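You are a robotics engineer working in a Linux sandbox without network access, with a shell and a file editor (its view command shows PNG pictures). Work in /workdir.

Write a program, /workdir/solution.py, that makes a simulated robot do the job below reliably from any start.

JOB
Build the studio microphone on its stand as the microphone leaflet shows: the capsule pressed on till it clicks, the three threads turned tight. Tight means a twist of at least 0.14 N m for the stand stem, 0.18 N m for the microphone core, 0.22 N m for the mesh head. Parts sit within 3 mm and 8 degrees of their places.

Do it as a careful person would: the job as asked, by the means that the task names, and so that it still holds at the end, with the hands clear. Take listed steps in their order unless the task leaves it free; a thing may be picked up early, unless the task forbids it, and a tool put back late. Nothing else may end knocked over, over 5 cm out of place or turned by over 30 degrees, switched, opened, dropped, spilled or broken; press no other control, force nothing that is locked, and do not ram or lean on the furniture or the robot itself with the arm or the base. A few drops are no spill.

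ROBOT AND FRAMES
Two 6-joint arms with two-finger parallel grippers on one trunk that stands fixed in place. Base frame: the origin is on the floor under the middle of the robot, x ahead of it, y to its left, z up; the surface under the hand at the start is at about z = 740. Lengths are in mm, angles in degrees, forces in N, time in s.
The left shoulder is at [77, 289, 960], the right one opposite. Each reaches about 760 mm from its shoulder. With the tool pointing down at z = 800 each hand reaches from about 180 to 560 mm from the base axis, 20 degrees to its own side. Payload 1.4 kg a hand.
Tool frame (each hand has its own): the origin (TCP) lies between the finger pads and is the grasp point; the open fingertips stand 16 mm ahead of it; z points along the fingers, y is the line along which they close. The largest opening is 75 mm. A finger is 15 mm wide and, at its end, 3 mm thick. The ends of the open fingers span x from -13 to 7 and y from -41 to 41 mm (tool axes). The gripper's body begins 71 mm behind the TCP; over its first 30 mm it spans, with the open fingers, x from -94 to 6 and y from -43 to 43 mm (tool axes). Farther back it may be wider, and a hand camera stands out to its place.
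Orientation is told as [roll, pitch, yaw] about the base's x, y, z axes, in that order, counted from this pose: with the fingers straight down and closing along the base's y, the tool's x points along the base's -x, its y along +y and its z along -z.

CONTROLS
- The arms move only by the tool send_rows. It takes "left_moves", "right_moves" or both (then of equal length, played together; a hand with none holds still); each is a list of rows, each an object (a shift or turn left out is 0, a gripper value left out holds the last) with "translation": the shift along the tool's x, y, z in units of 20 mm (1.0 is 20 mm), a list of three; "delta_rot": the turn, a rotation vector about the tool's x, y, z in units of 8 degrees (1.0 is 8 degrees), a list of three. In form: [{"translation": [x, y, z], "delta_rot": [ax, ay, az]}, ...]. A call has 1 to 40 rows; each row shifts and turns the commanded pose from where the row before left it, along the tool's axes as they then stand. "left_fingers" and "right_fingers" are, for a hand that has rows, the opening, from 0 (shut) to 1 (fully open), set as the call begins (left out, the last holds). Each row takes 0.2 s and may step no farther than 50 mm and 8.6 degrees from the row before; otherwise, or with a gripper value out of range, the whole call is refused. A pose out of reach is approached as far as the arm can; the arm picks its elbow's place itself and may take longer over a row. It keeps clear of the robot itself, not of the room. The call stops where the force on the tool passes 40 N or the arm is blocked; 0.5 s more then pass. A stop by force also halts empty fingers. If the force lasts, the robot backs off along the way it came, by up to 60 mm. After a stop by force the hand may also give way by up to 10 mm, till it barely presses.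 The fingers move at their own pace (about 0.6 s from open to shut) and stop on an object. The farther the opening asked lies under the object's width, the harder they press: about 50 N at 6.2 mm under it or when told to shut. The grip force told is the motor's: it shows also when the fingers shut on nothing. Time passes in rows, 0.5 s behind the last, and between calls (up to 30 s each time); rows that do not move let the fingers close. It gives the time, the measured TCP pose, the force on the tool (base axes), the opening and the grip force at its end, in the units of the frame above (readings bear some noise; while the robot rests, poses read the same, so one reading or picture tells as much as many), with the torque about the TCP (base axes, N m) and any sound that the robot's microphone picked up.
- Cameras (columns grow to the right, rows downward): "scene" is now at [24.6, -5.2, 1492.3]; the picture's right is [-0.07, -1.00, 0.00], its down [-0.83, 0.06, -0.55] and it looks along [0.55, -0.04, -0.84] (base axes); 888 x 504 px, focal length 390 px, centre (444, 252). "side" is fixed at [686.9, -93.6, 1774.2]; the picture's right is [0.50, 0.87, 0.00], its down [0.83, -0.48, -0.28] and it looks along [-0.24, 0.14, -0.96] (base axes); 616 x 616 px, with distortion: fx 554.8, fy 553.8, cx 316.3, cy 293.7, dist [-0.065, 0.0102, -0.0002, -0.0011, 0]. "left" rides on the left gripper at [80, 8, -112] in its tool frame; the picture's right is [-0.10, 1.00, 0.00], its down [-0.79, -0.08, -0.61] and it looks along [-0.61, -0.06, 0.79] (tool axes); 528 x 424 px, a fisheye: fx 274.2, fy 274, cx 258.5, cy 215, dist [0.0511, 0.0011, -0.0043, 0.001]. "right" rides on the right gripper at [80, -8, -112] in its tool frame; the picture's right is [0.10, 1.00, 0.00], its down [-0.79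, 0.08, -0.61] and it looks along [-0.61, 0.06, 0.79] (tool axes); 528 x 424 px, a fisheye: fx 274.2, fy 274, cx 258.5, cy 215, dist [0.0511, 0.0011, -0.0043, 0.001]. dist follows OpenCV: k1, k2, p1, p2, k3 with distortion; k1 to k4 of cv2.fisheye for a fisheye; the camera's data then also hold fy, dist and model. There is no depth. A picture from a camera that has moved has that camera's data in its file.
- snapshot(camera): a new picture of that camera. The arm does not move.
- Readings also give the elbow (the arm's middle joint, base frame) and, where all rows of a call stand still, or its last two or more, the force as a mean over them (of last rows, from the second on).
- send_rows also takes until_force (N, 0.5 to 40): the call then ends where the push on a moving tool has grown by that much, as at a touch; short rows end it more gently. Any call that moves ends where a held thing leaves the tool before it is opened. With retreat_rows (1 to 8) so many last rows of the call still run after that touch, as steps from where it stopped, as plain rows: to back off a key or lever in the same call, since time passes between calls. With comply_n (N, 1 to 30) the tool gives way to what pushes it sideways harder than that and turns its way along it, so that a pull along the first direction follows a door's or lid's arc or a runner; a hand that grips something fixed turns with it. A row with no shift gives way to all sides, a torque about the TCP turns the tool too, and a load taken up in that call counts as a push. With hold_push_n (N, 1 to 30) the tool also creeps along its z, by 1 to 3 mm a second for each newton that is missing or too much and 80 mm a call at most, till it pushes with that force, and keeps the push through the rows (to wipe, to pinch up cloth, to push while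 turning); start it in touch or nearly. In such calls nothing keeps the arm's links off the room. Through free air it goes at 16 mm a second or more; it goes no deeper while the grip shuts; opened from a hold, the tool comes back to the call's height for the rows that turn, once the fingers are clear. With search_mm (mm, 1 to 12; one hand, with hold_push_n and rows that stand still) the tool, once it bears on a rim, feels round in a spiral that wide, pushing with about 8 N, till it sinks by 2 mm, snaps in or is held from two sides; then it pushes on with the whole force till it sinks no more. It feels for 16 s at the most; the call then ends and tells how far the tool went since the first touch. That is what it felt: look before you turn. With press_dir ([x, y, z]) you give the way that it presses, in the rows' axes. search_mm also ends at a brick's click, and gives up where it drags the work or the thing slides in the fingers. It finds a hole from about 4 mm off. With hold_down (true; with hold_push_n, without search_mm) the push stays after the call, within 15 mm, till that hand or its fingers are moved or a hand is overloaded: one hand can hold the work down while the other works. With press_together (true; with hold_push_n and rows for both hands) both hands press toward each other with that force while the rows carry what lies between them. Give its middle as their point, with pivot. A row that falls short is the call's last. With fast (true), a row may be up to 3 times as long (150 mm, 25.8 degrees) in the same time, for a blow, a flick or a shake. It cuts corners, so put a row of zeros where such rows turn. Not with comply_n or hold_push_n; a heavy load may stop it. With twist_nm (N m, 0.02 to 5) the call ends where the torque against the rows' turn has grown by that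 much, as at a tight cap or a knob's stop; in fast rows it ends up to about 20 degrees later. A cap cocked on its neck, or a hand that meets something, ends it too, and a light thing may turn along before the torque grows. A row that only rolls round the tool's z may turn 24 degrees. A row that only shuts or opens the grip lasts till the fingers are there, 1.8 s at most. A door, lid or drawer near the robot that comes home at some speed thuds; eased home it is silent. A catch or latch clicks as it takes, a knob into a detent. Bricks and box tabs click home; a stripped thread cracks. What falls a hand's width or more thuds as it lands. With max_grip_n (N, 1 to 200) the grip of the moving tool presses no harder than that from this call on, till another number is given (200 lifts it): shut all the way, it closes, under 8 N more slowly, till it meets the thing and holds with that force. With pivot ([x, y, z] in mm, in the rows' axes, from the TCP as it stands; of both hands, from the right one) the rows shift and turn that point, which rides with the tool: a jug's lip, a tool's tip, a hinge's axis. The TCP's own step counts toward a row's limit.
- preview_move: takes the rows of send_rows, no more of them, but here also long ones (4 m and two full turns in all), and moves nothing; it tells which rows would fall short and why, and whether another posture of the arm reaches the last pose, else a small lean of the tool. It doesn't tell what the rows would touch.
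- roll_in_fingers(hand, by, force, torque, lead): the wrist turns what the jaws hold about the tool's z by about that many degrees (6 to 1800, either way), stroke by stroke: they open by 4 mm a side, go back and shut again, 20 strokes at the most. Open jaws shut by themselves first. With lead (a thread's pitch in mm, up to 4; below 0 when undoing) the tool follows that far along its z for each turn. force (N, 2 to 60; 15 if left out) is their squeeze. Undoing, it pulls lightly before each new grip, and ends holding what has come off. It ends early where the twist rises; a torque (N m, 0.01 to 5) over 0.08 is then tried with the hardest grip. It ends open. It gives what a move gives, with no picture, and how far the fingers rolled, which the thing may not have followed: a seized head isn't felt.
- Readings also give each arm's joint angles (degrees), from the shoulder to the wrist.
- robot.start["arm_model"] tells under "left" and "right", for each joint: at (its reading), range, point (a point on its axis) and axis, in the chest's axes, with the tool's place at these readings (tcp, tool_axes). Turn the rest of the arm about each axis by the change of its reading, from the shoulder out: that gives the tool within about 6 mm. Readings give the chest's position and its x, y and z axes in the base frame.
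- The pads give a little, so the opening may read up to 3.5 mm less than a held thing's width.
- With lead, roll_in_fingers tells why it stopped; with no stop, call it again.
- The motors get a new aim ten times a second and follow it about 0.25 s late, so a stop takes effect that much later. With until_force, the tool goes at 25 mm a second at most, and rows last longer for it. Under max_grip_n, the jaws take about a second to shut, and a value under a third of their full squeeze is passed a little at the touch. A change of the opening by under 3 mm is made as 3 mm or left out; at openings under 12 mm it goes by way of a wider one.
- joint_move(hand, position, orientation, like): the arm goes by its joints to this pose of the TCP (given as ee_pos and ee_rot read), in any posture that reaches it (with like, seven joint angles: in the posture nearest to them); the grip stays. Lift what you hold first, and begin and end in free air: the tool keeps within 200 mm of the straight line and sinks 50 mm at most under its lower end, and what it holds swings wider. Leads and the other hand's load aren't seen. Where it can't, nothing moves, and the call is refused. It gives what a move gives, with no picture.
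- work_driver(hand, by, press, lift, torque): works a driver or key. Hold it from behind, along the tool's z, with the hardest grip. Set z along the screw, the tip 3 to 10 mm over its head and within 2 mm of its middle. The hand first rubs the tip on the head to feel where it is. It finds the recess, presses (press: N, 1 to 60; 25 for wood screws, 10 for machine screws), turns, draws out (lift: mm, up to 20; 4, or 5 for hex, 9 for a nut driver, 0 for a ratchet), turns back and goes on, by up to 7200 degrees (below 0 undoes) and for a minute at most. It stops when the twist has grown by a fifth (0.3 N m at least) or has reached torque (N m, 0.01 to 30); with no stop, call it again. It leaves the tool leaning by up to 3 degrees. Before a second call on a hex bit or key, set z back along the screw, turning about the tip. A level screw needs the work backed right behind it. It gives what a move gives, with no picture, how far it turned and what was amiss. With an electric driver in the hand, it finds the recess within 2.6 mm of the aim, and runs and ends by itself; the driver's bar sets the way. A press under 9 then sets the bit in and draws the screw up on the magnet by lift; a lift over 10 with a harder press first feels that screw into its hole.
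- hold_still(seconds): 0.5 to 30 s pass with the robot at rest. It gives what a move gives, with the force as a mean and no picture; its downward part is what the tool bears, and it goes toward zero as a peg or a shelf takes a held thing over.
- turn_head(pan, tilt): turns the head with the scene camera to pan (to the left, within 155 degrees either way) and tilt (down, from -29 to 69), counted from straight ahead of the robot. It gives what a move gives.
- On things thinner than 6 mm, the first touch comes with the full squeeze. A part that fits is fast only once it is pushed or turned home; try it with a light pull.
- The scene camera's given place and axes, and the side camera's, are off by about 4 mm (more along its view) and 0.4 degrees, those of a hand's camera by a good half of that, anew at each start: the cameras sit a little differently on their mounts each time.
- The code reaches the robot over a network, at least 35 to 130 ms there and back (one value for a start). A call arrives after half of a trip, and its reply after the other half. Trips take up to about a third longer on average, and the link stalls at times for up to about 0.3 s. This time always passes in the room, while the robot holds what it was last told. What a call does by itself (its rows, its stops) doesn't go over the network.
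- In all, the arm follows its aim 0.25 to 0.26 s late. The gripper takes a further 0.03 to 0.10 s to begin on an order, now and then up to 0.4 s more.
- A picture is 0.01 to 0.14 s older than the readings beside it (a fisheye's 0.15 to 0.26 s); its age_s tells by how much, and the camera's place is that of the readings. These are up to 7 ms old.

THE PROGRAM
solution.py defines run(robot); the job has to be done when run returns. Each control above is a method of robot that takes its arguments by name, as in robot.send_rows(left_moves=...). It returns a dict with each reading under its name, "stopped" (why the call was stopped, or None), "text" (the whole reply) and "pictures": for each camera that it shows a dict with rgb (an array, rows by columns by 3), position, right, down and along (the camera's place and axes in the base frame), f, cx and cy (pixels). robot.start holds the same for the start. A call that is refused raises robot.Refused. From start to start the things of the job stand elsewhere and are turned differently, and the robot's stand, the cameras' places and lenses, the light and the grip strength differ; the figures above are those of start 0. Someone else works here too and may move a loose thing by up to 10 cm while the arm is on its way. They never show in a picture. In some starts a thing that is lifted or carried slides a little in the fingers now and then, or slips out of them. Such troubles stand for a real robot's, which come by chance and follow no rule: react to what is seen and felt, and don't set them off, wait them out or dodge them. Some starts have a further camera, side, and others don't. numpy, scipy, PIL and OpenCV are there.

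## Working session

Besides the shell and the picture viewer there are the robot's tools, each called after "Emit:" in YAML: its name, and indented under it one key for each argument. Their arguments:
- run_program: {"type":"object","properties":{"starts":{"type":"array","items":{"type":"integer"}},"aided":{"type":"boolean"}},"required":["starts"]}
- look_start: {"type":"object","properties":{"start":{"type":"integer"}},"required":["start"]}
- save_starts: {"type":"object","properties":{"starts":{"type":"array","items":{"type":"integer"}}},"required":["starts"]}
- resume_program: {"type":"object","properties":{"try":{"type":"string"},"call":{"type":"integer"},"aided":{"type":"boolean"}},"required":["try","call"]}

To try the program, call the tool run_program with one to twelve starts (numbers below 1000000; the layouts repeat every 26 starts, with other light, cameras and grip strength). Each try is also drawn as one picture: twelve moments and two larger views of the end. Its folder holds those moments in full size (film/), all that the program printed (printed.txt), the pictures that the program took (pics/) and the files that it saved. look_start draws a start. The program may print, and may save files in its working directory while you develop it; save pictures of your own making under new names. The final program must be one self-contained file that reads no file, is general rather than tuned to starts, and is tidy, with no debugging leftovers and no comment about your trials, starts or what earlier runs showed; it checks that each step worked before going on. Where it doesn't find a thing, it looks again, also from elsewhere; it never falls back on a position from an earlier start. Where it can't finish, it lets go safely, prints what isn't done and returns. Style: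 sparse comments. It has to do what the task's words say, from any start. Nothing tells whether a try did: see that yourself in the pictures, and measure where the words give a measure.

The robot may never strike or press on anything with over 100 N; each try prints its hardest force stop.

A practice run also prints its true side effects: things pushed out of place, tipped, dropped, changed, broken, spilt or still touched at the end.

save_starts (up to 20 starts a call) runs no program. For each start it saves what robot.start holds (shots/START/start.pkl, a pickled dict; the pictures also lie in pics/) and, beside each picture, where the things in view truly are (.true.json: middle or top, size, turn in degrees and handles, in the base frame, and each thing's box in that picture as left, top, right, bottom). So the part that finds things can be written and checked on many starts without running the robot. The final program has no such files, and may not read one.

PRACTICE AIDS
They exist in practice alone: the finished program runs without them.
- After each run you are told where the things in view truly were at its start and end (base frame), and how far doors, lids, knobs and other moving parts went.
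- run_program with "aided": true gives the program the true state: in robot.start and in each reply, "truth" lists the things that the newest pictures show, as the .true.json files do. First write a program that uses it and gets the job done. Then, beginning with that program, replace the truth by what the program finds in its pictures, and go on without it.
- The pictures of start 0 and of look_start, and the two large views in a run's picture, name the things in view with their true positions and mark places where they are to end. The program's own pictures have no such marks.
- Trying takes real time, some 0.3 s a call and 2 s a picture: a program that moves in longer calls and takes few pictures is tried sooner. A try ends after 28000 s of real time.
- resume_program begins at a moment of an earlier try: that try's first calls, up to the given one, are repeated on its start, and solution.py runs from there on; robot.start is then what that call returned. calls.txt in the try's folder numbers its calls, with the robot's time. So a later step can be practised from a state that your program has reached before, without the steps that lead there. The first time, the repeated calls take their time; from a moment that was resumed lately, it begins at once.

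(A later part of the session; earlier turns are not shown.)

```bash
cd /workdir; cat src/10_geometry.py src/30_parts.py src/35_room.py
```

```text
"""Builds the studio microphone on its stand.

Lengths are in mm, angles in degrees, poses are 4x4 matrices in the base frame. Every round part
has its origin in the middle of its underside and z along its axis.
"""
import itertools
from collections import namedtuple
from contextlib import suppress
from copy import copy
from functools import cache, cached_property

import cv2
import numpy as np
from scipy.ndimage import gaussian_filter
from scipy.sparse.csgraph import dijkstra
from scipy.spatial.transform import Rotation

X, Y, Z = np.eye(3)
TOOL_DOWN = np.diag([-1.0, 1.0, -1.0])


class Trouble(Exception):
    """A step did not work out."""


# ---------------------------------------------------------------- geometry

def norm(v):
    return np.linalg.norm(v, axis=-1)


def unit(v):
    return v / (norm(v)[..., None] + 1e-12)


def dot(a, b):
    return (a * b).sum(-1)


def angle_between(a, b):
    return np.degrees(np.arccos(np.clip(dot(a, b), -1, 1)))


def turn(vector):
    """Rotation matrices for rotation vectors in degrees."""
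    v = np.radians(vector)
    return Rotation.from_rotvec(v.reshape(-1, 3)).as_matrix().reshape(v.shape + (3,))


def about(axis, angle):
    return turn(np.multiply.outer(angle, axis))


def turn_vector(R):
    return np.degrees(Rotation.from_matrix(R).as_rotvec())


def heading(angle):
    return about(Z, angle)[..., 0]


def bearing(v):
    return np.degrees(np.arctan2(v[..., 1], v[..., 0]))


def pose(R=np.eye(3), p=(0, 0, 0)):
    T = np.zeros(np.broadcast_shapes(np.shape(R)[:-2], np.shape(p)[:-1]) + (4, 4))
    T[..., :3, :3], T[..., :3, 3], T[..., 3, 3] = R, p, 1
    return T


def shift(p):
    return pose(p=p)


def rotate(R, v):
    return (R[..., :3, :3] @ np.asarray(v, float)[..., None])[..., 0]


def inverse(T):
    R = np.swapaxes(T[..., :3, :3], -1, -2)
    return pose(R, -rotate(R, T[..., :3, 3]))


def carry(T, points):
    """Points (n, 3) under the poses T (..., 4, 4)."""
    return np.asarray(points) @ np.swapaxes(T[..., :3, :3], -1, -2) + T[..., None, :3, 3]


def nudge(T, step):
    """Shift by step[:3] and turn by step[3:] about the pose's own origin, in the outer axes."""
    return pose(turn(step[..., 3:]) @ T[..., :3, :3], T[..., :3, 3] + step[..., :3])


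def step_between(A, B):
    R = B[..., :3, :3] @ np.swapaxes(A[..., :3, :3], -1, -2)
    return np.concatenate([B[..., :3, 3] - A[..., :3, 3], turn_vector(R)], -1)


def swing(point, axis, angle):
    """The motion that turns the world about a line."""
    return shift(point) @ pose(about(axis, angle)) @ shift(-np.asarray(point))


def axis_pose(origin, axis):
    """A pose with z along axis and y level."""
    z = unit(np.asarray(axis, float))
    y = unit(np.cross(z, np.where(np.abs(z[..., 2:]) > 0.9, X, -Z)))
    return pose(np.stack([np.cross(y, z), y, z], -1), origin)


def aim(yaw, pitch, roll=0.0):
    """Tool axes: fingers pitched from straight down toward the heading yaw, rolled about themselves."""
    return about(Z, yaw) @ about(Y, -np.asarray(pitch, float)) @ TOOL_DOWN @ about(Z, roll)


def straight(A, B, mm=10.0, degrees=4.0):
    """Poses from A (left out) to B along a line."""
    step = step_between(A, B)
    n = int(np.ceil(max(norm(step[:3]) / mm, norm(step[3:]) / degrees, 1e-6)))
    return nudge(A, np.outer(np.arange(1, n + 1) / n, step))


def grid(*values):
    return [g.ravel() for g in np.meshgrid(*values, indexing="ij")]


def combinations(*values):
    return np.c_[tuple(grid(*values))].astype(float)


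def cheapest(costs):
    return np.unravel_index(costs.argmin(), costs.shape)


def joined(pieces):
    return tuple(map(np.concatenate, zip(*pieces)))


def robust_fit(residuals, x, steps, prior, sigma, weight=1.0, rounds=3):
    """Gauss-Newton with outliers weighed down; residuals takes a batch of parameter vectors."""
    for _ in range(rounds):
        r = residuals(np.vstack([x, x + np.diag(steps)]))
        J, r = ((r[1:] - r[0]) / steps[:, None]).T, r[0]
        w = weight / (sigma * (1 + (r / (2 * sigma)) ** 2)) ** 2
        info = J.T @ (J * w[:, None]) + prior
        x = x - np.linalg.solve(info, J.T @ (w * r) + prior @ x)
    return x, info


# ---------------------------------------------------------------- kinematics

class Chain:
    """One arm. Its six joints are counted from the pose with the upper arm upright and the tool down."""

    UPPER, FORE, WRIST, TOOL = 264.0, np.array([245.0, 0, 60]), 73.95, np.array([44.0, 0, 166.3])
    LIMITS = np.array([[-140, 140], [-88, 118], [-88, 85], [-178, -2], [-88, 88], [-118, 118]], float)

    def __init__(self, start, side):
        points = np.array(start["arm_model"][side]["point"]) + start["chest position"]
        self.root = np.r_[points[0, :2], points[1, 2]]
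        self.neck = norm(points[1] - self.root)

    def links(self, q):
        """Shoulder, elbow, fourth joint, wrist centre, and the tool's pose."""
        base = about(Z, q[..., 0])
        upper, fore, wrist = (base @ about(Y, q[..., 1:k].sum(-1)) for k in (2, 3, 4))
        shoulder = self.root + self.neck * base[..., 0]
        elbow = shoulder + self.UPPER * upper[..., 2]
        fourth = elbow + fore @ self.FORE
        centre = fourth - self.WRIST * wrist[..., 2]
        R = wrist @ about(X, q[..., 4]) @ about(Z, q[..., 5]) @ TOOL_DOWN
        return shoulder, elbow, fourth, centre, pose(R, centre + R @ self.TOOL)

    def tool(self, q):
        return self.links(q)[4]

    def motor(self, q):
        """The far end of the motor that stands out from the wrist centre."""
        return self.links(q)[3] + rotate(about(Z, q[..., 0]) @ about(Y, q[..., 1:4].sum(-1)), [72, 0, 3])

    def joints(self, T):
        """Joint angles for the poses T; not a number where the arm is too short."""
        R = T[..., :3, :3]
        w = T[..., :3, 3] - R @ self.TOOL - self.root
        yaw = bearing(w)
        M = about(Z, -yaw) @ R @ TOOL_DOWN
        pitch = np.arctan2(M[..., 0, 2], M[..., 2, 2])
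        r = norm(w[..., :2]) - self.neck + self.WRIST * np.sin(pitch)
        h = w[..., 2] + self.WRIST * np.cos(pitch)
        d, a, b = np.hypot(r, h), self.UPPER, norm(self.FORE)
        with np.errstate(invalid="ignore"):
            upper = np.arctan2(r, h) - np.arccos((a * a + d * d - b * b) / (2 * a * d))
            bend = np.pi / 2 - np.arccos((a * a + b * b - d * d) / (2 * a * b))
        fore = bend + np.arctan2(self.FORE[2], self.FORE[0])
        return np.degrees(np.stack([np.radians(yaw), upper, fore, pitch - upper - fore,
                                    -np.arcsin(np.clip(M[..., 1, 2], -1, 1)),
                                    np.arctan2(M[..., 1, 0], M[..., 1, 1])], -1))

    def room(self, q):
        """Degrees left to a joint limit or to the stretched elbow. The fourth joint stops sooner at a long reach."""
        room = np.minimum(q - self.LIMITS[:, 0], self.LIMITS[:, 1] - q).min(-1)
        fourth = -q[..., 3] - 3 - 0.08 * np.maximum(q[..., 1], 0) - 0.002 * np.minimum(q[..., 2], 0) ** 2
        return np.nan_to_num(np.min([room, fourth, (q[..., 2] + 68) / 2], 0), nan=-90)

    def jacobian(self, q):
        """Tool motion (mm, degrees) per degree of each joint."""
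        return step_between(self.tool(q), self.tool(q + 0.01 * np.eye(6))).T / 0.01

    def gravity(self, q):
        """Rough torques (N m) of the arm's weight on its joints."""
        shoulder, elbow, fourth, centre, T = self.links(q)
        hand = T[..., :3, 3] + rotate(T, [-30, 0, -110])
        out = heading(q[..., 0])
        side = np.cross(Z, out)
        on_fourth = 9 * (hand - fourth)
        on_elbow = 9 * (hand - elbow) + 10 * (fourth - elbow)
        on_shoulder = on_elbow + 30 * (elbow - shoulder)
        roll = -9 * dot(hand - centre, side) * np.cos(np.radians(q[..., 1:4].sum(-1)))
        return np.stack([dot(on_shoulder, out), dot(on_elbow, out), dot(on_fourth, out), roll], -1) / 1000


# ---------------------------------------------------------------- parts

# A cylinder (half: radius, half height) or a box (three half sizes), and the room to leave round it.
Solid = namedtuple("Solid", "T half pad")
# A stretch of wall to grip, the turn about the part's axis that sets it square to the pads, and how far
# past that axis the fingertips may go.
Band = namedtuple("Band", "radius low high spin depth", defaults=[0, np.inf])

# Means and spreads of red over green, blue over green, brightness (logs, against the board) and graininess.
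LOOKS = {
    "hole": [(0.32, -0.10, -1.2, 0.7), (0.07, 0.12, 0.7, 0.7)],
    "black": [(0.29, -0.02, -1.2, 0.8), (0.08, 0.11, 0.4, 0.55)],
    "metal": [(0.29, -0.06, -0.27, 0.7), (0.08, 0.08, 0.35, 0.65)],
    "mesh": [(0.29, -0.02, -0.27, 1.15), (0.06, 0.06, 0.33, 0.5)],
    "works": [(0.28, -0.06, -0.6, 0.9), (0.14, 0.2, 0.6, 0.7)],
    "red": [(1.42, -0.05, -0.6, 0.4), (0.25, 0.08, 0.42, 0.6)],
    "blue": [(-0.11, 0.46, -0.6, 0.6), (0.16, 0.15, 0.38, 0.7)],
    "beige": [(0.31, -0.10, 0.03, 0.05), (0.04, 0.05, 0.36, 0.4)],
    "gold": [(0.26, -0.75, -0.7, 0.6), (0.13, 0.45, 0.5, 0.6)],
    "white": [(0.28, 0.0, 0.6, 0.3), (0.04, 0.06, 0.35, 0.7)]}


def box(T, low, high, pad=0):
    low, high = np.array(low, float), np.array(high, float)
    return Solid(T @ shift((low + high) / 2), (high - low) / 2, pad)


def corners(solid):
    if len(solid.half) == 3:
        return carry(solid.T, combinations(*[np.linspace(-h, h, 2 + int(h / 12)) for h in solid.half]))
    rim = solid.half[0] * heading(np.arange(0, 360, 24.0))
    heights = np.linspace(-1, 1, 2 + int(solid.half[1] / 12)) * solid.half[1]
    return carry(solid.T, np.vstack([rim + z * Z for z in heights]))


class Round:
    """A turned shape. Its profile runs from the middle of the underside to that of the top, as (r, z, look)."""

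    def __init__(self, *profile, T=pose(), pad=0):
        points = np.array([(0, 0)] + [corner[:2] for corner in profile], float)
        self.T, self.sides = T, [(a, b, corner[2]) for a, b, corner in zip(points, points[1:], profile)]
        walls = [(a[0], a[1], b[1]) for a, b, _ in self.sides if a[0] == b[0]]
        runs = [list(run) for _, run in itertools.groupby(walls, lambda wall: wall[0])]
        self.bands = [Band(run[0][0], run[0][1], run[-1][2]) for run in runs]
        self.solids = [Solid(T @ shift([0, 0, (low + high) / 2]), (r, (high - low) / 2), pad)
                       for r, low, high, *_ in self.bands]

    def surface(self, spacing):
        """Points on the surface, their normals scaled by area, and their looks."""
        rings = []
        for a, b, look in self.sides:
            rows = max(1, round(norm(b - a) / spacing))
            for k in range(rows if look else 0):
                (r, z), (dr, dz) = a + (b - a) * (k + 0.5) / rows, (b - a) / rows
                n = max(4, round(2 * np.pi * r / spacing))
                out = heading((np.arange(n) + k / 2) * 360 / n)
                rings.append((carry(self.T, r * out + z * Z), rotate(self.T, dz * out - dr * Z) * 2 * np.pi * r / n,
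                              np.full(n, list(LOOKS).index(look))))
        return joined(rings)

    def outline(self, eye, spacing):
        """Points on the edges that face the eye, and the piece of edge that each stands for."""
        eye, edges = carry(inverse(self.T), [eye])[0], []
        for (a, b, _), (_, c, _) in zip(self.sides, self.sides[1:]):
            n = max(8, round(2 * np.pi * b[0] / spacing))
            out = heading(np.arange(n) * 360 / n)
            points = b[0] * out + b[1] * Z
            seen = np.any([dot(dz * out - dr * Z, eye - points) > 0 for dr, dz in (b - a, c - b)], 0)
            edges.append((points[seen], np.cross(Z, out[seen]) * 2 * np.pi * b[0] / n))
        for r, low, high, *_ in self.bands:
            for sign in (1, -1) if norm(eye[:2]) > r else ():
                out = r * heading(bearing(eye) + sign * np.degrees(np.arccos(r / norm(eye[:2]))))
                edges.append(polyline([out + low * Z, out + high * Z], spacing))
        points, pieces = joined(edges)
        return carry(self.T, points), rotate(self.T, pieces)


class Block:
    """A box, with the same methods as a turned shape."""

    def __init__(self, low, high, look):
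        self.ends, self.look = np.array([low, high], float), list(LOOKS).index(look)
        self.solids = [box(pose(), low, high)]

    def surface(self, spacing):
        size, faces = self.ends[1] - self.ends[0], []
        for axis, end in itertools.product(range(3), (0, 1)):
            shares = [[end] if k == axis else (np.arange(n) + 0.5) / n for k, n in enumerate(np.ceil(size / spacing))]
            points = self.ends[0] + combinations(*shares) * size
            normal = (2 * end - 1) * np.eye(3)[axis] * size.prod() / size[axis] / len(points)
            faces.append((points, np.tile(normal, (len(points), 1)), np.full(len(points), self.look)))
        return joined(faces)

    def outline(self, eye, spacing):
        facing, edges = np.array([eye < self.ends[0], eye > self.ends[1]]), []
        for axis, i, j in itertools.product(range(3), (0, 1), (0, 1)):
            if facing[i, axis - 1] or facing[j, axis - 2]:
                ends = self.ends.copy()
                ends[:, axis - 1], ends[:, axis - 2] = self.ends[i, axis - 1], self.ends[j, axis - 2]
                edges.append(polyline(ends, spacing))
        return joined(edges)


class Part:
    """A part of the job; pose is where it is believed to lie, None while that is unknown or it is held.

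    seat is its place on the stand's base. It has to be lined up at entry and passes what stands there at over;
    it comes to rest at play, from where it is screwed or pressed down. All three are heights over the seat.
    """

    def __init__(self, name, shapes, seat=(0, 0, 0), entry=0, over=0, play=0, squeeze=30, bands=None, either_way=False):
        self.name, self.shapes, self.seat = name, shapes, shift(seat)
        self.entry, self.over, self.play = entry, max(entry, over), play
        self.squeeze, self.either_way, self.round = squeeze, either_way, len(shapes) == 1
        self.spins = np.arange(0, 360, 5.0) if self.round else np.zeros(1)
        self.bands = bands or [band for band in shapes[0].bands if band.radius > 10]
        self.points = np.vstack([corners(solid) for solid in self.solids(pose())])
        self.radius, self.height = norm(self.points[:, :2]).max(), self.points[:, 2].max()
        self.size = np.hypot(self.radius, self.height / 2)
        self.hull = np.vstack([self.points, joined([shape.surface(4) for shape in shapes])[0]])
        self.skin = joined([shape.surface(np.sqrt(self.radius * min(self.height, 50)) / 5) for shape in shapes])
        self.pose, self.doubt, self.held, self.fitted = None, 0, False, False
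        self.turned, self.clicked, self.released = 0, False, None

    def outline(self, eye, spacing):
        return joined([shape.outline(eye, spacing) for shape in self.shapes])

    def solids(self, T=None, pad=0):
        T = self.pose if T is None else T
        return [Solid(T @ solid.T, solid.half, solid.pad + pad) for shape in self.shapes for solid in shape.solids]

    def middle(self, T=None):
        T = self.pose if T is None else T
        return T[..., :3, 3] + T[..., :3, 2] * self.height / 2

    def around(self, middle, axis):
        return axis_pose(middle - unit(axis) * self.height / 2, axis)

    def flipped(self, T):
        return T @ swing(self.height / 2 * Z, X, 180)

    def lowest(self, T):
        """Height of the lowest point under the poses T."""
        lows = []
        for place, half, _ in self.solids(T):
            up = np.abs(place[..., 2, :3])
            up = up if len(half) == 3 else np.stack([norm(up[..., :2]), up[..., 2]], -1)
            lows.append(place[..., 2, 3] - up @ half)
        return np.min(lows, 0)

    def rest(self, T, board):
        """The poses T (n, 4, 4), raised or lowered till the part touches the ground."""
        local = inverse(board) @ T
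        beyond, _, above, below = relief(self.middle(local)[:, :2])
        lift = np.where(beyond < 0, above, below) - self.lowest(local)
        edge = np.abs(beyond) < self.size
        points = carry(local[edge], self.hull)
        lift[edge] = (level(points) - points[..., 2]).max(1)
        return shift(np.outer(lift, Z)) @ T


def make_parts():
    """The stand's base, then the other parts in the leaflet's order."""
    return [
        Part("stand base", [Round((72, 0, "black"), (72, 14, "black"), (19, 14, "black"), (12, 22, "black"),
                                  (4.6, 22, "black"), (4.6, 33, "metal"), (0, 33, "metal")),
                            Block([-63.5, -14, 14], [-44.5, 14, 30], "metal"), Block([-57, -6.5, 29.9], [-51, 6.5, 30], "hole")]),
        Part("stand stem", [Round((5, 0, "hole"), (12, 0, "metal"), (12, 42, "metal"), (4.5, 42, "metal"),
                                  (4.5, 62, "metal"), (0, 62, "metal"))], (0, 0, 22), entry=11, play=5),
        Part("rubber damper", [Round((4.8, 0, None), (16.8, 0, "red"), (16.8, 10, "red"), (4.8, 10, "red"), (0, 10, None))],
             (0, 0, 64), entry=20, squeeze=20, either_way=True),
        Part("microphone core", [Round((5.5, 0, "hole"), (21.8, 0, "black"), (21.8, 18, "black"), (17.5, 18, "black"),
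                                       (17.5, 68, "works"), (17.5, 82, "metal"), (2.7, 82, "metal"), (2.7, 91, "gold"),
                                       (0, 91, "gold"))], (0, 0, 74.5), entry=9.5, play=4),
        Part("sleeve", [Round((18.2, 0, "hole"), (22, 0, "beige"), (22, 48, "beige"), (18.2, 48, "beige"), (0, 48, "hole"))],
             (0, 0, 92.5), entry=64, over=73, squeeze=20, either_way=True),
        Part("trim ring", [Round((18.4, 0, None), (22.8, 0, "blue"), (22.8, 9, "blue"), (18.4, 9, "blue"), (0, 9, None))],
             (0, 0, 140.5), entry=16, over=25, squeeze=20, either_way=True),
        Part("capsule", [Round((2.7, 0, "hole"), (12.5, 0, "gold"), (12.5, 19.7, "gold"), (9.8, 20, "gold"), (0, 20, "white"))],
             (0, 0, 157), entry=8.5, play=1.5),
        Part("mesh head", [Round((18.5, 0, "hole"), (22.5, 0, "metal"), (22.5, 11.7, "metal"), (22.5, 45, "mesh"),
                                 (20.2, 46, "metal"), (0, 46, "mesh"))], (0, 0, 149), entry=7.5, over=28, play=5, squeeze=25),
        Part("pop shield", [Block([-2.5, -6, 0], [2.5, 6, 21], "metal"), Block([-3.5, -7, 21], [3.5, 7, 127], "black"),
                            Round((30.5, 0, "black"), (36.8, 0, "black"), (36.8, 7, "black"), (30.5, 7, "black"),
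                                  (0, 7, "black"), T=pose(about(Y, 90), [-3.5, 0, 163]), pad=10)],
             (-54, 0, 14), entry=16,
             bands=[Band(4 if spin % 180 else 7, 40, 92, spin) for spin in range(0, 360, 90)] + [Band(7, 60, 112, depth=2.8)])]


# ---------------------------------------------------------------- keeping clear

# Through a finger: z, the pad's back edge in x (its front edge is at PAD_FRONT), the thickness.
FINGER = np.array([[14.7, -8, 3.2], [7, -13.5, 4.2], [-1.5, -22, 5.5], [-14, -31, 8.3], [-26, -40, 13.3],
                   [-43, -65, 20], [-60, -90, 26]])
PAD_FRONT = 7.0
# The room between each open pad and the part.
MARGIN = 6.5


def hand_balls(opening):
    """The hand as balls (x, y, z, radius) in the tool's frame."""
    balls = []
    for z, back, thickness in FINGER:
        r = thickness / 2
        count = 2 + int((PAD_FRONT - back - thickness) / max(8, 1.4 * r))
        balls += [(x, sign * (opening / 2 + r), z, r)
                  for x in np.linspace(back + r, PAD_FRONT - r, count) for sign in (1, -1)]
    balls += [(x, y, -87, 17) for x in (-80, -56, -32, -8) for y in (-30, 0, 30)]
    balls += [(-44, 0, -125, 42), (-44, 0, -166, 45), (15, 0, -125, 12), (40, 0, -124, 12), (62, 0, -122, 14),
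              (86, -9, -120, 21), (86, 9, -120, 21)]
    return np.array(balls, float)


def hand_pieces(opening):
    """Corner points of the two fingers and the body, in the tool's frame."""
    finger = np.array([(x, opening / 2 + y, z) for z, back, thickness in FINGER
                       for x in (back, PAD_FRONT) for y in (0, thickness)])
    body = combinations(np.linspace(-94, 8, 4), np.linspace(-50, 50, 5), [-56, -100, -160])
    return finger, finger * [1, -1, 1], body


def gaps(points, solid):
    """Signed distances of points from a solid."""
    q = np.abs((points - solid.T[:3, 3]) @ solid.T[:3, :3])
    if len(solid.half) == 2:
        q = np.stack([np.hypot(q[..., 0], q[..., 1]), q[..., 2]], -1)
    q = q - solid.half
    return norm(np.maximum(q, 0)) + np.minimum(q.max(-1), 0) - solid.pad


def clearance(centres, radii, solids, enough=40.0):
    """The least gap of each set of balls (n, m, 3) to the solids, up to enough."""
    least = np.full(len(centres), enough)
    middle = (centres.max(1) + centres.min(1)) / 2
    size = (norm(centres - middle[:, None]) + radii).max(1)
    for solid in solids:
        near = gaps(middle, solid) - size < least
        if near.any():
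            least[near] = np.minimum(least[near], (gaps(centres[near], solid) - radii).min(1))
    return least


def rod(a, b, radius):
    return Solid(axis_pose((a + b) / 2, b - a), (radius, norm(b - a) / 2 + 0.7 * radius), 14)


def floors(board):
    return [box(board, [-900, -1500, -300], [900, 1500, TABLE_Z - BOARD_Z]), box(board, [*-BOARD_HALF, -50], [*BOARD_HALF, 0])]


def keep_out(board):
    """The space that the robot's own stand, the board's peg and other people's things take up."""
    return [box(pose(), [-400, -470, 0], [172, 470, 866], 8), box(board, [-65, 135, -5], [-55, 145, 8], 2),
            box(board, [340, -1500, -50], [900, 1500, 280], 5), box(board, [-125, -1500, -50], [125, -335, 32], 3),
            box(board, [125, -1500, -50], [900, -335, 65], 3), box(board, [-900, 640, -50], [900, 1500, 150], 5)]
```

```bash
cd /workdir; cat src/50_grasp.py src/60_bench.py
```

```text
# ---------------------------------------------------------------- choosing grips

# H is the part's pose in the tool's frame, lean its tilt there, cost what the grip's weakness costs.
Grip = namedtuple("Grip", "H lean width cost")
# start is the part's pose, and spin and askew (a pose in the tool's frame) tell how the open fingers come round it.
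Move = namedtuple("Move", "arm grip start spin askew target")
REGRIP_COST = 1.5
SLANTS = (0, -7, 7, -14, 14, -21, 21, -28, 28)


@cache
def grips_of(part):
    """Grips across the part's walls; the part leans in the plane of the pads."""
    grips = []
    for band, lean in itertools.product(part.bands, np.arange(-140, 141, 5.0)):
        R = about(Y, 180 + lean)
        inward, up = -R[:, 0], R[:, 2]
        wall = np.arange(band.low + 0.5, band.high)
        corner = np.array([PAD_FRONT if lean >= 0 else -8, 0, 16])
        hand, fingers = hand_balls(2 * band.radius + 2 * MARGIN), hand_balls(2 * band.radius + 2.5)
        past, found = ((corner - hand[:, :3]) @ inward + hand[:, 3]).max(), []
        for low, offset in itertools.product(np.arange(band.low - 14, band.high, 2.0), np.arange(-12, 13, 2.0)):
            H = pose(R @ about(Z, band.spin), corner + offset * inward - low * up)
            line = H[:3, 3] + wall[:, None] * up + np.outer(np.maximum([-2, 0, 2], 4 - band.depth), inward)[:, None]
            touch = ((line[..., 0] > -9) & (line[..., 0] < 6.5) & (line[..., 2] > -12) & (line[..., 2] < 15.5)).sum(1).min()
            lever = abs(low + 8 - part.height / 2) * min(part.radius, 22) / 2000 + np.isfinite(band.depth)
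            fit = touch >= 4 and offset + past < band.depth
            found.append((low, offset, H, 3 * max(0, 1 - touch / 18) ** 2 + lever if fit else np.inf))
        for _, group in itertools.groupby(found, lambda grip: (grip[0] + 4) // max(2, min(part.height // 7, 12))):
            _, _, H, cost = min(group, key=lambda grip: grip[3] + 0.02 * abs(grip[1]))
            if (np.isfinite(cost) and clearance(hand[None, :, :3], hand[:, 3], part.solids(H))[0] > 2
                    and clearance(fingers[None, :, :3], fingers[:, 3], part.solids(H))[0] > 1):
                grips.append(Grip(H, lean, 2 * band.radius, cost))
    return grips


def from_above(part, grip):
    """Whether the grip leaves the part's lower end free and in the camera's sight."""
    return -5 < grip.lean < (65 if part.round else 90)


def squared(H, grip):
    """The pose H in the tool's frame, once the pads have closed on the part as in grip."""
    lean = np.degrees(np.arctan2(-H[0, 2], -H[2, 2]))
    return grip._replace(H=pose(about(Y, lean - grip.lean) @ grip.H[:3, :3], H[:3, 3] * [1, 0, 1]), lean=lean)


def askew(grip, angle):
    """The grip with the pads at an angle to the part's walls; they square the part as they close."""
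    origin, axis = grip.H[:3, 3], grip.H[:3, 2]
    return grip._replace(H=swing(origin + axis * dot(8 * Z - origin, axis), np.cross(Y, axis), angle) @ grip.H)


def tool_for(T, spin, H):
    return T @ pose(about(Z, spin)) @ inverse(H)


def tool_like(part, T, H, old):
    """The tool pose that has the part at T in the grip H and closes most nearly as old does."""
    spin = bearing(old[:3, 1] @ T[:3, :3]) - bearing(Y @ H[:3, :3])
    return tool_for(T, spin * part.round, H)


def lifted(T, height):
    """Tool poses raised within the plane of the pads."""
    closing = T[..., :3, 1]
    return shift(np.asarray(height)[..., None] * unit(Z - closing[..., 2:] * closing)) @ T


def posture_cost(arm, T, solids, floors, opening, rise):
    """How awkward it is to have the tool at the poses T (n, 4, 4) and to rise from there."""
    cost = np.full(len(T), np.inf)
    balls = hand_balls(opening)
    at = np.flatnonzero((T[:, 2, :3] @ balls[:, :3].T - balls[:, 3]).min(1) + T[:, 2, 3] > TABLE_Z)
    at = at[arm.chain.room(arm.chain.joints(T[at])) > -5]
    q = arm.model.joints(T[at])
    room = np.minimum(arm.chain.room(q), arm.chain.room(arm.model.joints(lifted(T[at], rise))))
    at, q, room = at[room > 2], q[room > 2], room[room > 2]
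    low = clearance(carry(T[at], balls[:, :3]), balls[:, 3], floors)
    at, q, room, low = (values[low > 0.6] for values in (at, q, room, low))
    gap, far = arm.gap(q, solids, opening), norm((T[at, :3, 3] - arm.chain.root)[:, :2])
    clear = at[gap > 0.5]
    above, behind = (arm.gap(np.nan_to_num(arm.model.joints(out)), solids, opening)
                     for out in (lifted(T[clear], 25), T[clear] @ shift(-30 * Z)))
    gap[gap > 0.5] = np.minimum(gap[gap > 0.5], np.maximum(above, behind))
    cost[at] = np.where(gap > 0.5, 2 * np.maximum(0, 1 - room / 15) ** 2 + 2 * np.maximum(0, 1 - gap / 12) ** 2
                        + 0.7 * np.maximum(0, 1 - low / 4) + 2 * T[at, 2, 1] ** 2
                        + (q[:, 4] / 110) ** 2 + (q[:, 5] / 200) ** 2 + np.maximum(0, far - 500) / 130, np.inf)
    return cost


def reach_costs(arm, spins, poses, grips, solids, board, rise=30):
    """The cost for each pose of a part, each grip and each spin about the part's axis."""
    costs = np.empty((len(poses), len(grips), len(spins)))
    widths = np.array([grip.width for grip in grips])
    for width in np.unique(widths):
        tools = tool_for(pose(), spins, np.array([grip.H for grip in grips if grip.width == width])[:, None])
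        for cost, T in zip(costs, poses):
            cost[widths == width] = posture_cost(arm, T @ tools.reshape(-1, 4, 4), solids, floors(board),
                                                 width + 2 * MARGIN, rise).reshape(tools.shape[:2])
    return costs


def shuts_freely(part, T, grip, solids):
    """Whether the fingers can close on the part at T without meeting these solids."""
    balls = hand_balls(grip.width)
    return clearance(carry(tool_for(T, 0, grip.H), balls[:, :3])[None], balls[:, 3], solids)[0] > 0.5


def strokes(costs, limit=3.5):
    """For each spin, through how many degrees the hand can turn clockwise from there."""
    free, left = costs < limit, np.zeros(costs.shape)
    for _ in range(costs.shape[-1]):
        left = np.where(free & np.roll(free, 1, -1), np.roll(left, 1, -1) + 360 / costs.shape[-1], 0)
    return left


def resting_places(part, board, solids, arms):
    """Poses, upright and lying, at free spots of the board within easy reach."""
    size = min(part.size, 55)
    x, y = grid(*[np.arange(size + 8 - half, half - size - 7, 10.0) for half in BOARD_HALF])
    spots = carry(board, np.c_[x, y, 0 * x + 12])
    free = clearance(spots[:, None], np.zeros(1), solids, size + 45) - size
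    cost = np.min([np.abs(norm(spots[:, :2] - arm.chain.root[:2]) - 330) for arm in arms], 0) / 4 - free
    cost[free < 12] = np.inf
    axes = np.vstack([Z, heading(np.arange(0, 360, 45.0))])[[part.round] + [part.height > 15] * 8]
    poses = np.zeros((0, 4, 4))
    while np.isfinite(cost.min()) and len(poses) < 8 * len(axes):
        spot = spots[cost.argmin()]
        cost[norm(spots - spot) < 75] = np.inf
        found = part.rest(part.around(spot, axes), board)
        points = carry(found, part.points)
        on_board = (np.abs(carry(inverse(board) @ found, part.points)[..., :2]) < BOARD_HALF).all((1, 2))
        poses = np.vstack([poses, found[on_board & (clearance(points, 0 * points[0, :, 0], solids) > 8)]])
    return poses


def plan_move(part, grips, arms, finish, board, solids, shunned, slants=SLANTS[:1]):
    """The next move of the part: straight to its place (target None), or to a resting place for a better grip.

    finish gives, for each arm and grip, the cost of putting the part in its place. The pads come askew by the given
    slants, and by greater ones where those are awkward.
    """
    weak = np.array([grip.cost for grip in grips])
    poses = np.array([part.pose] + [part.flipped(part.pose)] * part.either_way)
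    picks, angles = [], []
    for angle in SLANTS if part.round else SLANTS[:1]:
        if angle not in slants and (np.min(picks[0]) < 2 or abs(angle) > 14 and np.min(picks) < 1 + (angle / 14) ** 2):
            break
        slanted, near = [askew(grip, angle) for grip in grips], solids + part.solids(pad=2) * bool(angle)
        picks.append(np.array([reach_costs(arm, part.spins, poses, slanted, near, board) for arm in arms]) + (angle / 14) ** 2)
        angles.append(angle)
    picks = np.array(picks)
    tried = [[sum(move.arm is arm and abs(move.grip.lean - grip.lean) < 15 for move in shunned) for grip in grips]
             for arm in arms]
    start = picks.min((0, 2, 4)) + weak + tried
    total, targets = (start + finish)[None], [None]
    if total.min() > 2 * REGRIP_COST:
        places = resting_places(part, board, solids, arms)
        there = np.full((len(places),) + start.shape, np.inf)
        for hand, arm in enumerate(arms):
            useful = np.union1d(np.argsort(start[hand])[:110], np.argsort(finish[hand] + weak)[:60])
            there[:, hand, useful] = reach_costs(arm, part.spins[::2], places, [grips[k] for k in useful], solids, board).min(-1)
        left = (there + weak + finish).min((1, 2)) + REGRIP_COST
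        for _ in range(2):
            onward = np.minimum(finish, (there + left[:, None, None]).min(0, initial=np.inf))
            left = (there + weak + onward).min((1, 2)) + REGRIP_COST
        total, targets = np.vstack([total, start + there + left[:, None, None]]), targets + list(places)
    if not np.isfinite(total.min()):
        if part.round and len(angles) < len(SLANTS):
            return plan_move(part, grips, arms, finish, board, solids, shunned, SLANTS)
        raise Trouble("no grip on the %s leads to its place" % part.name)
    target, arm, grip = cheapest(total)
    slant, way, spin = cheapest(picks[:, arm, :, grip])
    return Move(arms[arm], grips[grip], poses[way], part.spins[spin], askew(grips[grip], angles[slant]).H, targets[target])


# ---------------------------------------------------------------- the bench

# Spots of the board's frame that each hand looks at to search the bench. The first two serve for its calibration.
SWEEP = {"left": [(0, 170, 400), (0, 0, 300), (0, 400, 300), (190, 330, 300), (190, 80, 300), (-110, 200, 280)],
         "right": [(0, -170, 400), (0, 0, 300), (190, -200, 300), (-110, -150, 280)]}


class Bench:
    """The two arms at the layout: they look, find parts, pick them up and put them down."""

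    def __init__(self, robot):
        self.robot, self.arms = robot, []
        self.arms += [Arm(robot, side, self.arms) for side in PARK]
        self.layout, self.head, self.whites, self.tried = None, None, {}, []
        self.mishaps = Trouble, ValueError, robot.Refused

    def other(self, arm):
        return self.arms[arm is self.arms[0]]

    def solids(self, *without):
        """What the hands keep clear of. Till the shield is seen elsewhere, it may still stand in its holder."""
        layout, shield = self.layout, self.layout.shield
        lost = shield in layout.loose() and (shield.pose is None or shield.doubt > 2)
        return layout.solids(*without) + keep_out(layout.board) + shield.solids(layout.holder, 2) * lost

    def obstacles(self, arm):
        return floors(self.layout.board) + self.solids() + self.other(arm).solids()

    def begin(self):
        for arm in self.arms:
            arm.go_home()
        for pan, tilt in ((0, 58), (8, 52), (-8, 64)):
            self.robot.turn_head(pan=pan, tilt=tilt)
            view = self.head_view()
            board = find_board(view)
            if board is not None:
                break
        else:
            raise Trouble("the work board is not to be seen")
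        self.layout, self.head = Layout(board), view.T
        self.survey()
        self.sweep(2)
        for part in self.layout.loose():
            if part.pose is None:
                self.layout.seek(part, [])

    def head_view(self):
        return View(self.robot.snapshot(camera="scene")["pictures"]["scene"])

    def balance(self, view, camera):
        white = board_colour(view, self.layout.board)
        view.white = self.whites[camera] = self.whites.get(camera, view.log.mean()) if white is None else white

    def survey(self):
        for arm in self.arms:
            self.park(arm)
        view = self.head_view()
        view.T = self.head
        self.balance(view, "scene")
        self.layout.survey(view)

    def sweep(self, count=None, rise=52):
        for arm in self.arms:
            for x, y, distance in SWEEP[arm.side][:count]:
                spot = carry(self.layout.board, [[x, y, 0]])[0]
                if self.face(arm, spot, distance, self.layout.solids(self.layout.base), rise=rise):
                    self.layout.note(self.look(arm))
            self.park(arm)

    def look(self, arm):
        """A picture from the hand, which also trims the arm's calibration and the base's place."""
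        view, layout, base = arm.snapshot(), self.layout, self.layout.base
        if arm.opening > 20 and arm.part is None:
            arm.model.learn_mount(view, arm.opening)
        view.T, view.screens = arm.pose @ arm.model.mount(), self.other(arm).solids()
        for hand in self.arms:
            for piece in hand_pieces(hand.opening):
                view.shade(view.covered, carry(hand.pose, piece), 2)
        hands = view.covered.copy()
        load = [] if arm.part is None else arm.part.solids(arm.held_pose)
        for solid in layout.solids(base) + base.solids()[1:] + view.screens + load:
            view.shade(view.covered, corners(solid), 4)
        found = arm.model.learn_place(view, arm.q, layout.board, base.pose[:3, 3], base.doubt)
        if found is not None and found[2] > 15:
            layout.move_stack(shift([*found[0], 0]))
            base.doubt = max(0.5, found[1])
        self.balance(view, arm.side)
        view.covered = hands
        return view

    def travel(self, arm, goal):
        try:
            way = arm.route(goal, self.obstacles(arm))
        except Trouble:
            self.rise(arm, 50)
            way = arm.route(goal, self.obstacles(arm))
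        arm.follow(way)

    def face(self, arm, point, distance, screens, shun=None, rise=52):
        """Brings the hand's camera to where it sees the point. False where there is no such place."""
        goal = arm.vantage(point, distance, self.obstacles(arm), screens, shun, rise)[0]
        if goal is not None:
            self.travel(arm, goal)
        return goal is not None

    def park(self, arm):
        if not arm.parked():
            self.travel(arm, arm.home)
            arm.go_home()

    def hover(self, arm, T, height):
        """Travels to where the way in to the tool pose T begins."""
        self.park(self.other(arm))
        self.travel(arm, arm.way_out(T, height, self.obstacles(arm))[-1])

    def rise(self, arm, height=45):
        arm.follow(arm.way_out(arm.pose, height, self.obstacles(arm)), 0.5)

    def descend(self, arm, T, height=45):
        """Goes the way in to the tool pose T, with a halt to trim the aim."""
        way = arm.way_out(T, height, self.obstacles(arm))[::-1]
        if len(way) > 5:
            arm.glide(way[:-3], 0.6)
            arm.settle(arm.model.tool(way[-4]), 1.5, 1)
        arm.glide(way[-3:])
        arm.settle(T, 1, 2)

    def close_view(self, part, shun=None):
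        """A picture of the part's believed place from the hand that gets the best one."""
        point, screens = part.middle(), self.layout.solids(part)
        distance, solids = max(210, 2 * part.height), floors(self.layout.board) + self.solids()
        arm = min(self.arms, key=lambda arm: arm.vantage(point, distance, solids, screens, shun)[1]
                  + norm(point - arm.chain.root) / 150)
        self.park(self.other(arm))
        if not self.face(arm, point, distance, screens, shun):
            raise Trouble("no hand gets a look at the %s" % part.name)
        return self.look(arm)

    def find(self, part):
        """Makes sure of a loose part's pose by a close look, searching ever wider for it."""
        shunned = []
        for attempt in range(5):
            if part.pose is None:
                self.survey()
            if part.pose is None or clashes(part, part.pose, shunned):
                self.sweep(rise=(52, 70, 35)[attempt % 3])
                self.layout.seek(part, shunned)
            if part.pose is not None:
                if self.layout.confirm(part, self.close_view(part)):
                    return
                shunned, part.pose = part.solids() + shunned * (attempt % 3 < 2), None
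        raise Trouble("the %s is not to be found" % part.name)

    def pick(self, part, move):
        """Picks the part up as planned. False where a last look shows it elsewhere."""
        arm, part.pose = move.arm, move.start
        T = tool_for(part.pose, move.spin, move.askew)
        self.tried.append(move)
        arm.fingers(move.grip.width + 2 * MARGIN)
        self.hover(arm, T, 45)
        view = self.look(arm)
        astray = anchor(view, [part], self.layout.solids(part), part.middle(), 7)
        if not self.layout.confirm(part, view):
            part.pose = None
        if part.pose is None or (np.abs(part.pose - move.start)[:3, 2:] > [0.12, 4]).any():
            self.tried.pop()
            return False
        part.pose = shift(-astray) @ part.pose
        self.descend(arm, tool_like(part, part.pose, move.askew, T))
        self.layout.views = []
        in_holder = self.layout.in_holder(part)
        arm.take(part, move.grip)
        if in_holder:
            arm.line(lifted(arm.pose, 25), 0.3)
        self.rise(arm)
        return True

    def put_down(self, arm, targets):
        """Lays or stands the held part at the handiest of these poses."""
        part = arm.part
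        for drop in (0, 2, 4, 7, 10):
            costs = reach_costs(arm, part.spins, shift(drop * Z) @ targets, [arm.grip], self.solids(), self.layout.board)[:, 0]
            if np.isfinite(costs).any():
                break
        else:
            raise Trouble("there is no place to put the %s down" % part.name)
        target, spin = cheapest(costs)
        T = shift(drop * Z) @ tool_for(targets[target], part.spins[spin], arm.grip.H)
        self.hover(arm, T, 40)
        self.look(arm)
        self.descend(arm, lifted(T, -0.5), 40)
        arm.release()
        part.pose, part.doubt = targets[target], 2
        self.rise(arm)

    def fetch(self, part, finish):
        """Gets the part into a grip that finish, a cost for arms and grips, allows. Gives the arm."""
        for arm in self.arms:
            if arm.part is part:
                return arm
        for _ in range(8):
            self.find(part)
            move = plan_move(part, grips_of(part), self.arms, finish, self.layout.board, self.solids(part), self.tried)
            if self.pick(part, move):
                if move.target is None:
                    return move.arm
                self.put_down(move.arm, move.target[None])
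                self.tried.pop()
        raise Trouble("the %s could not be picked up" % part.name)
```

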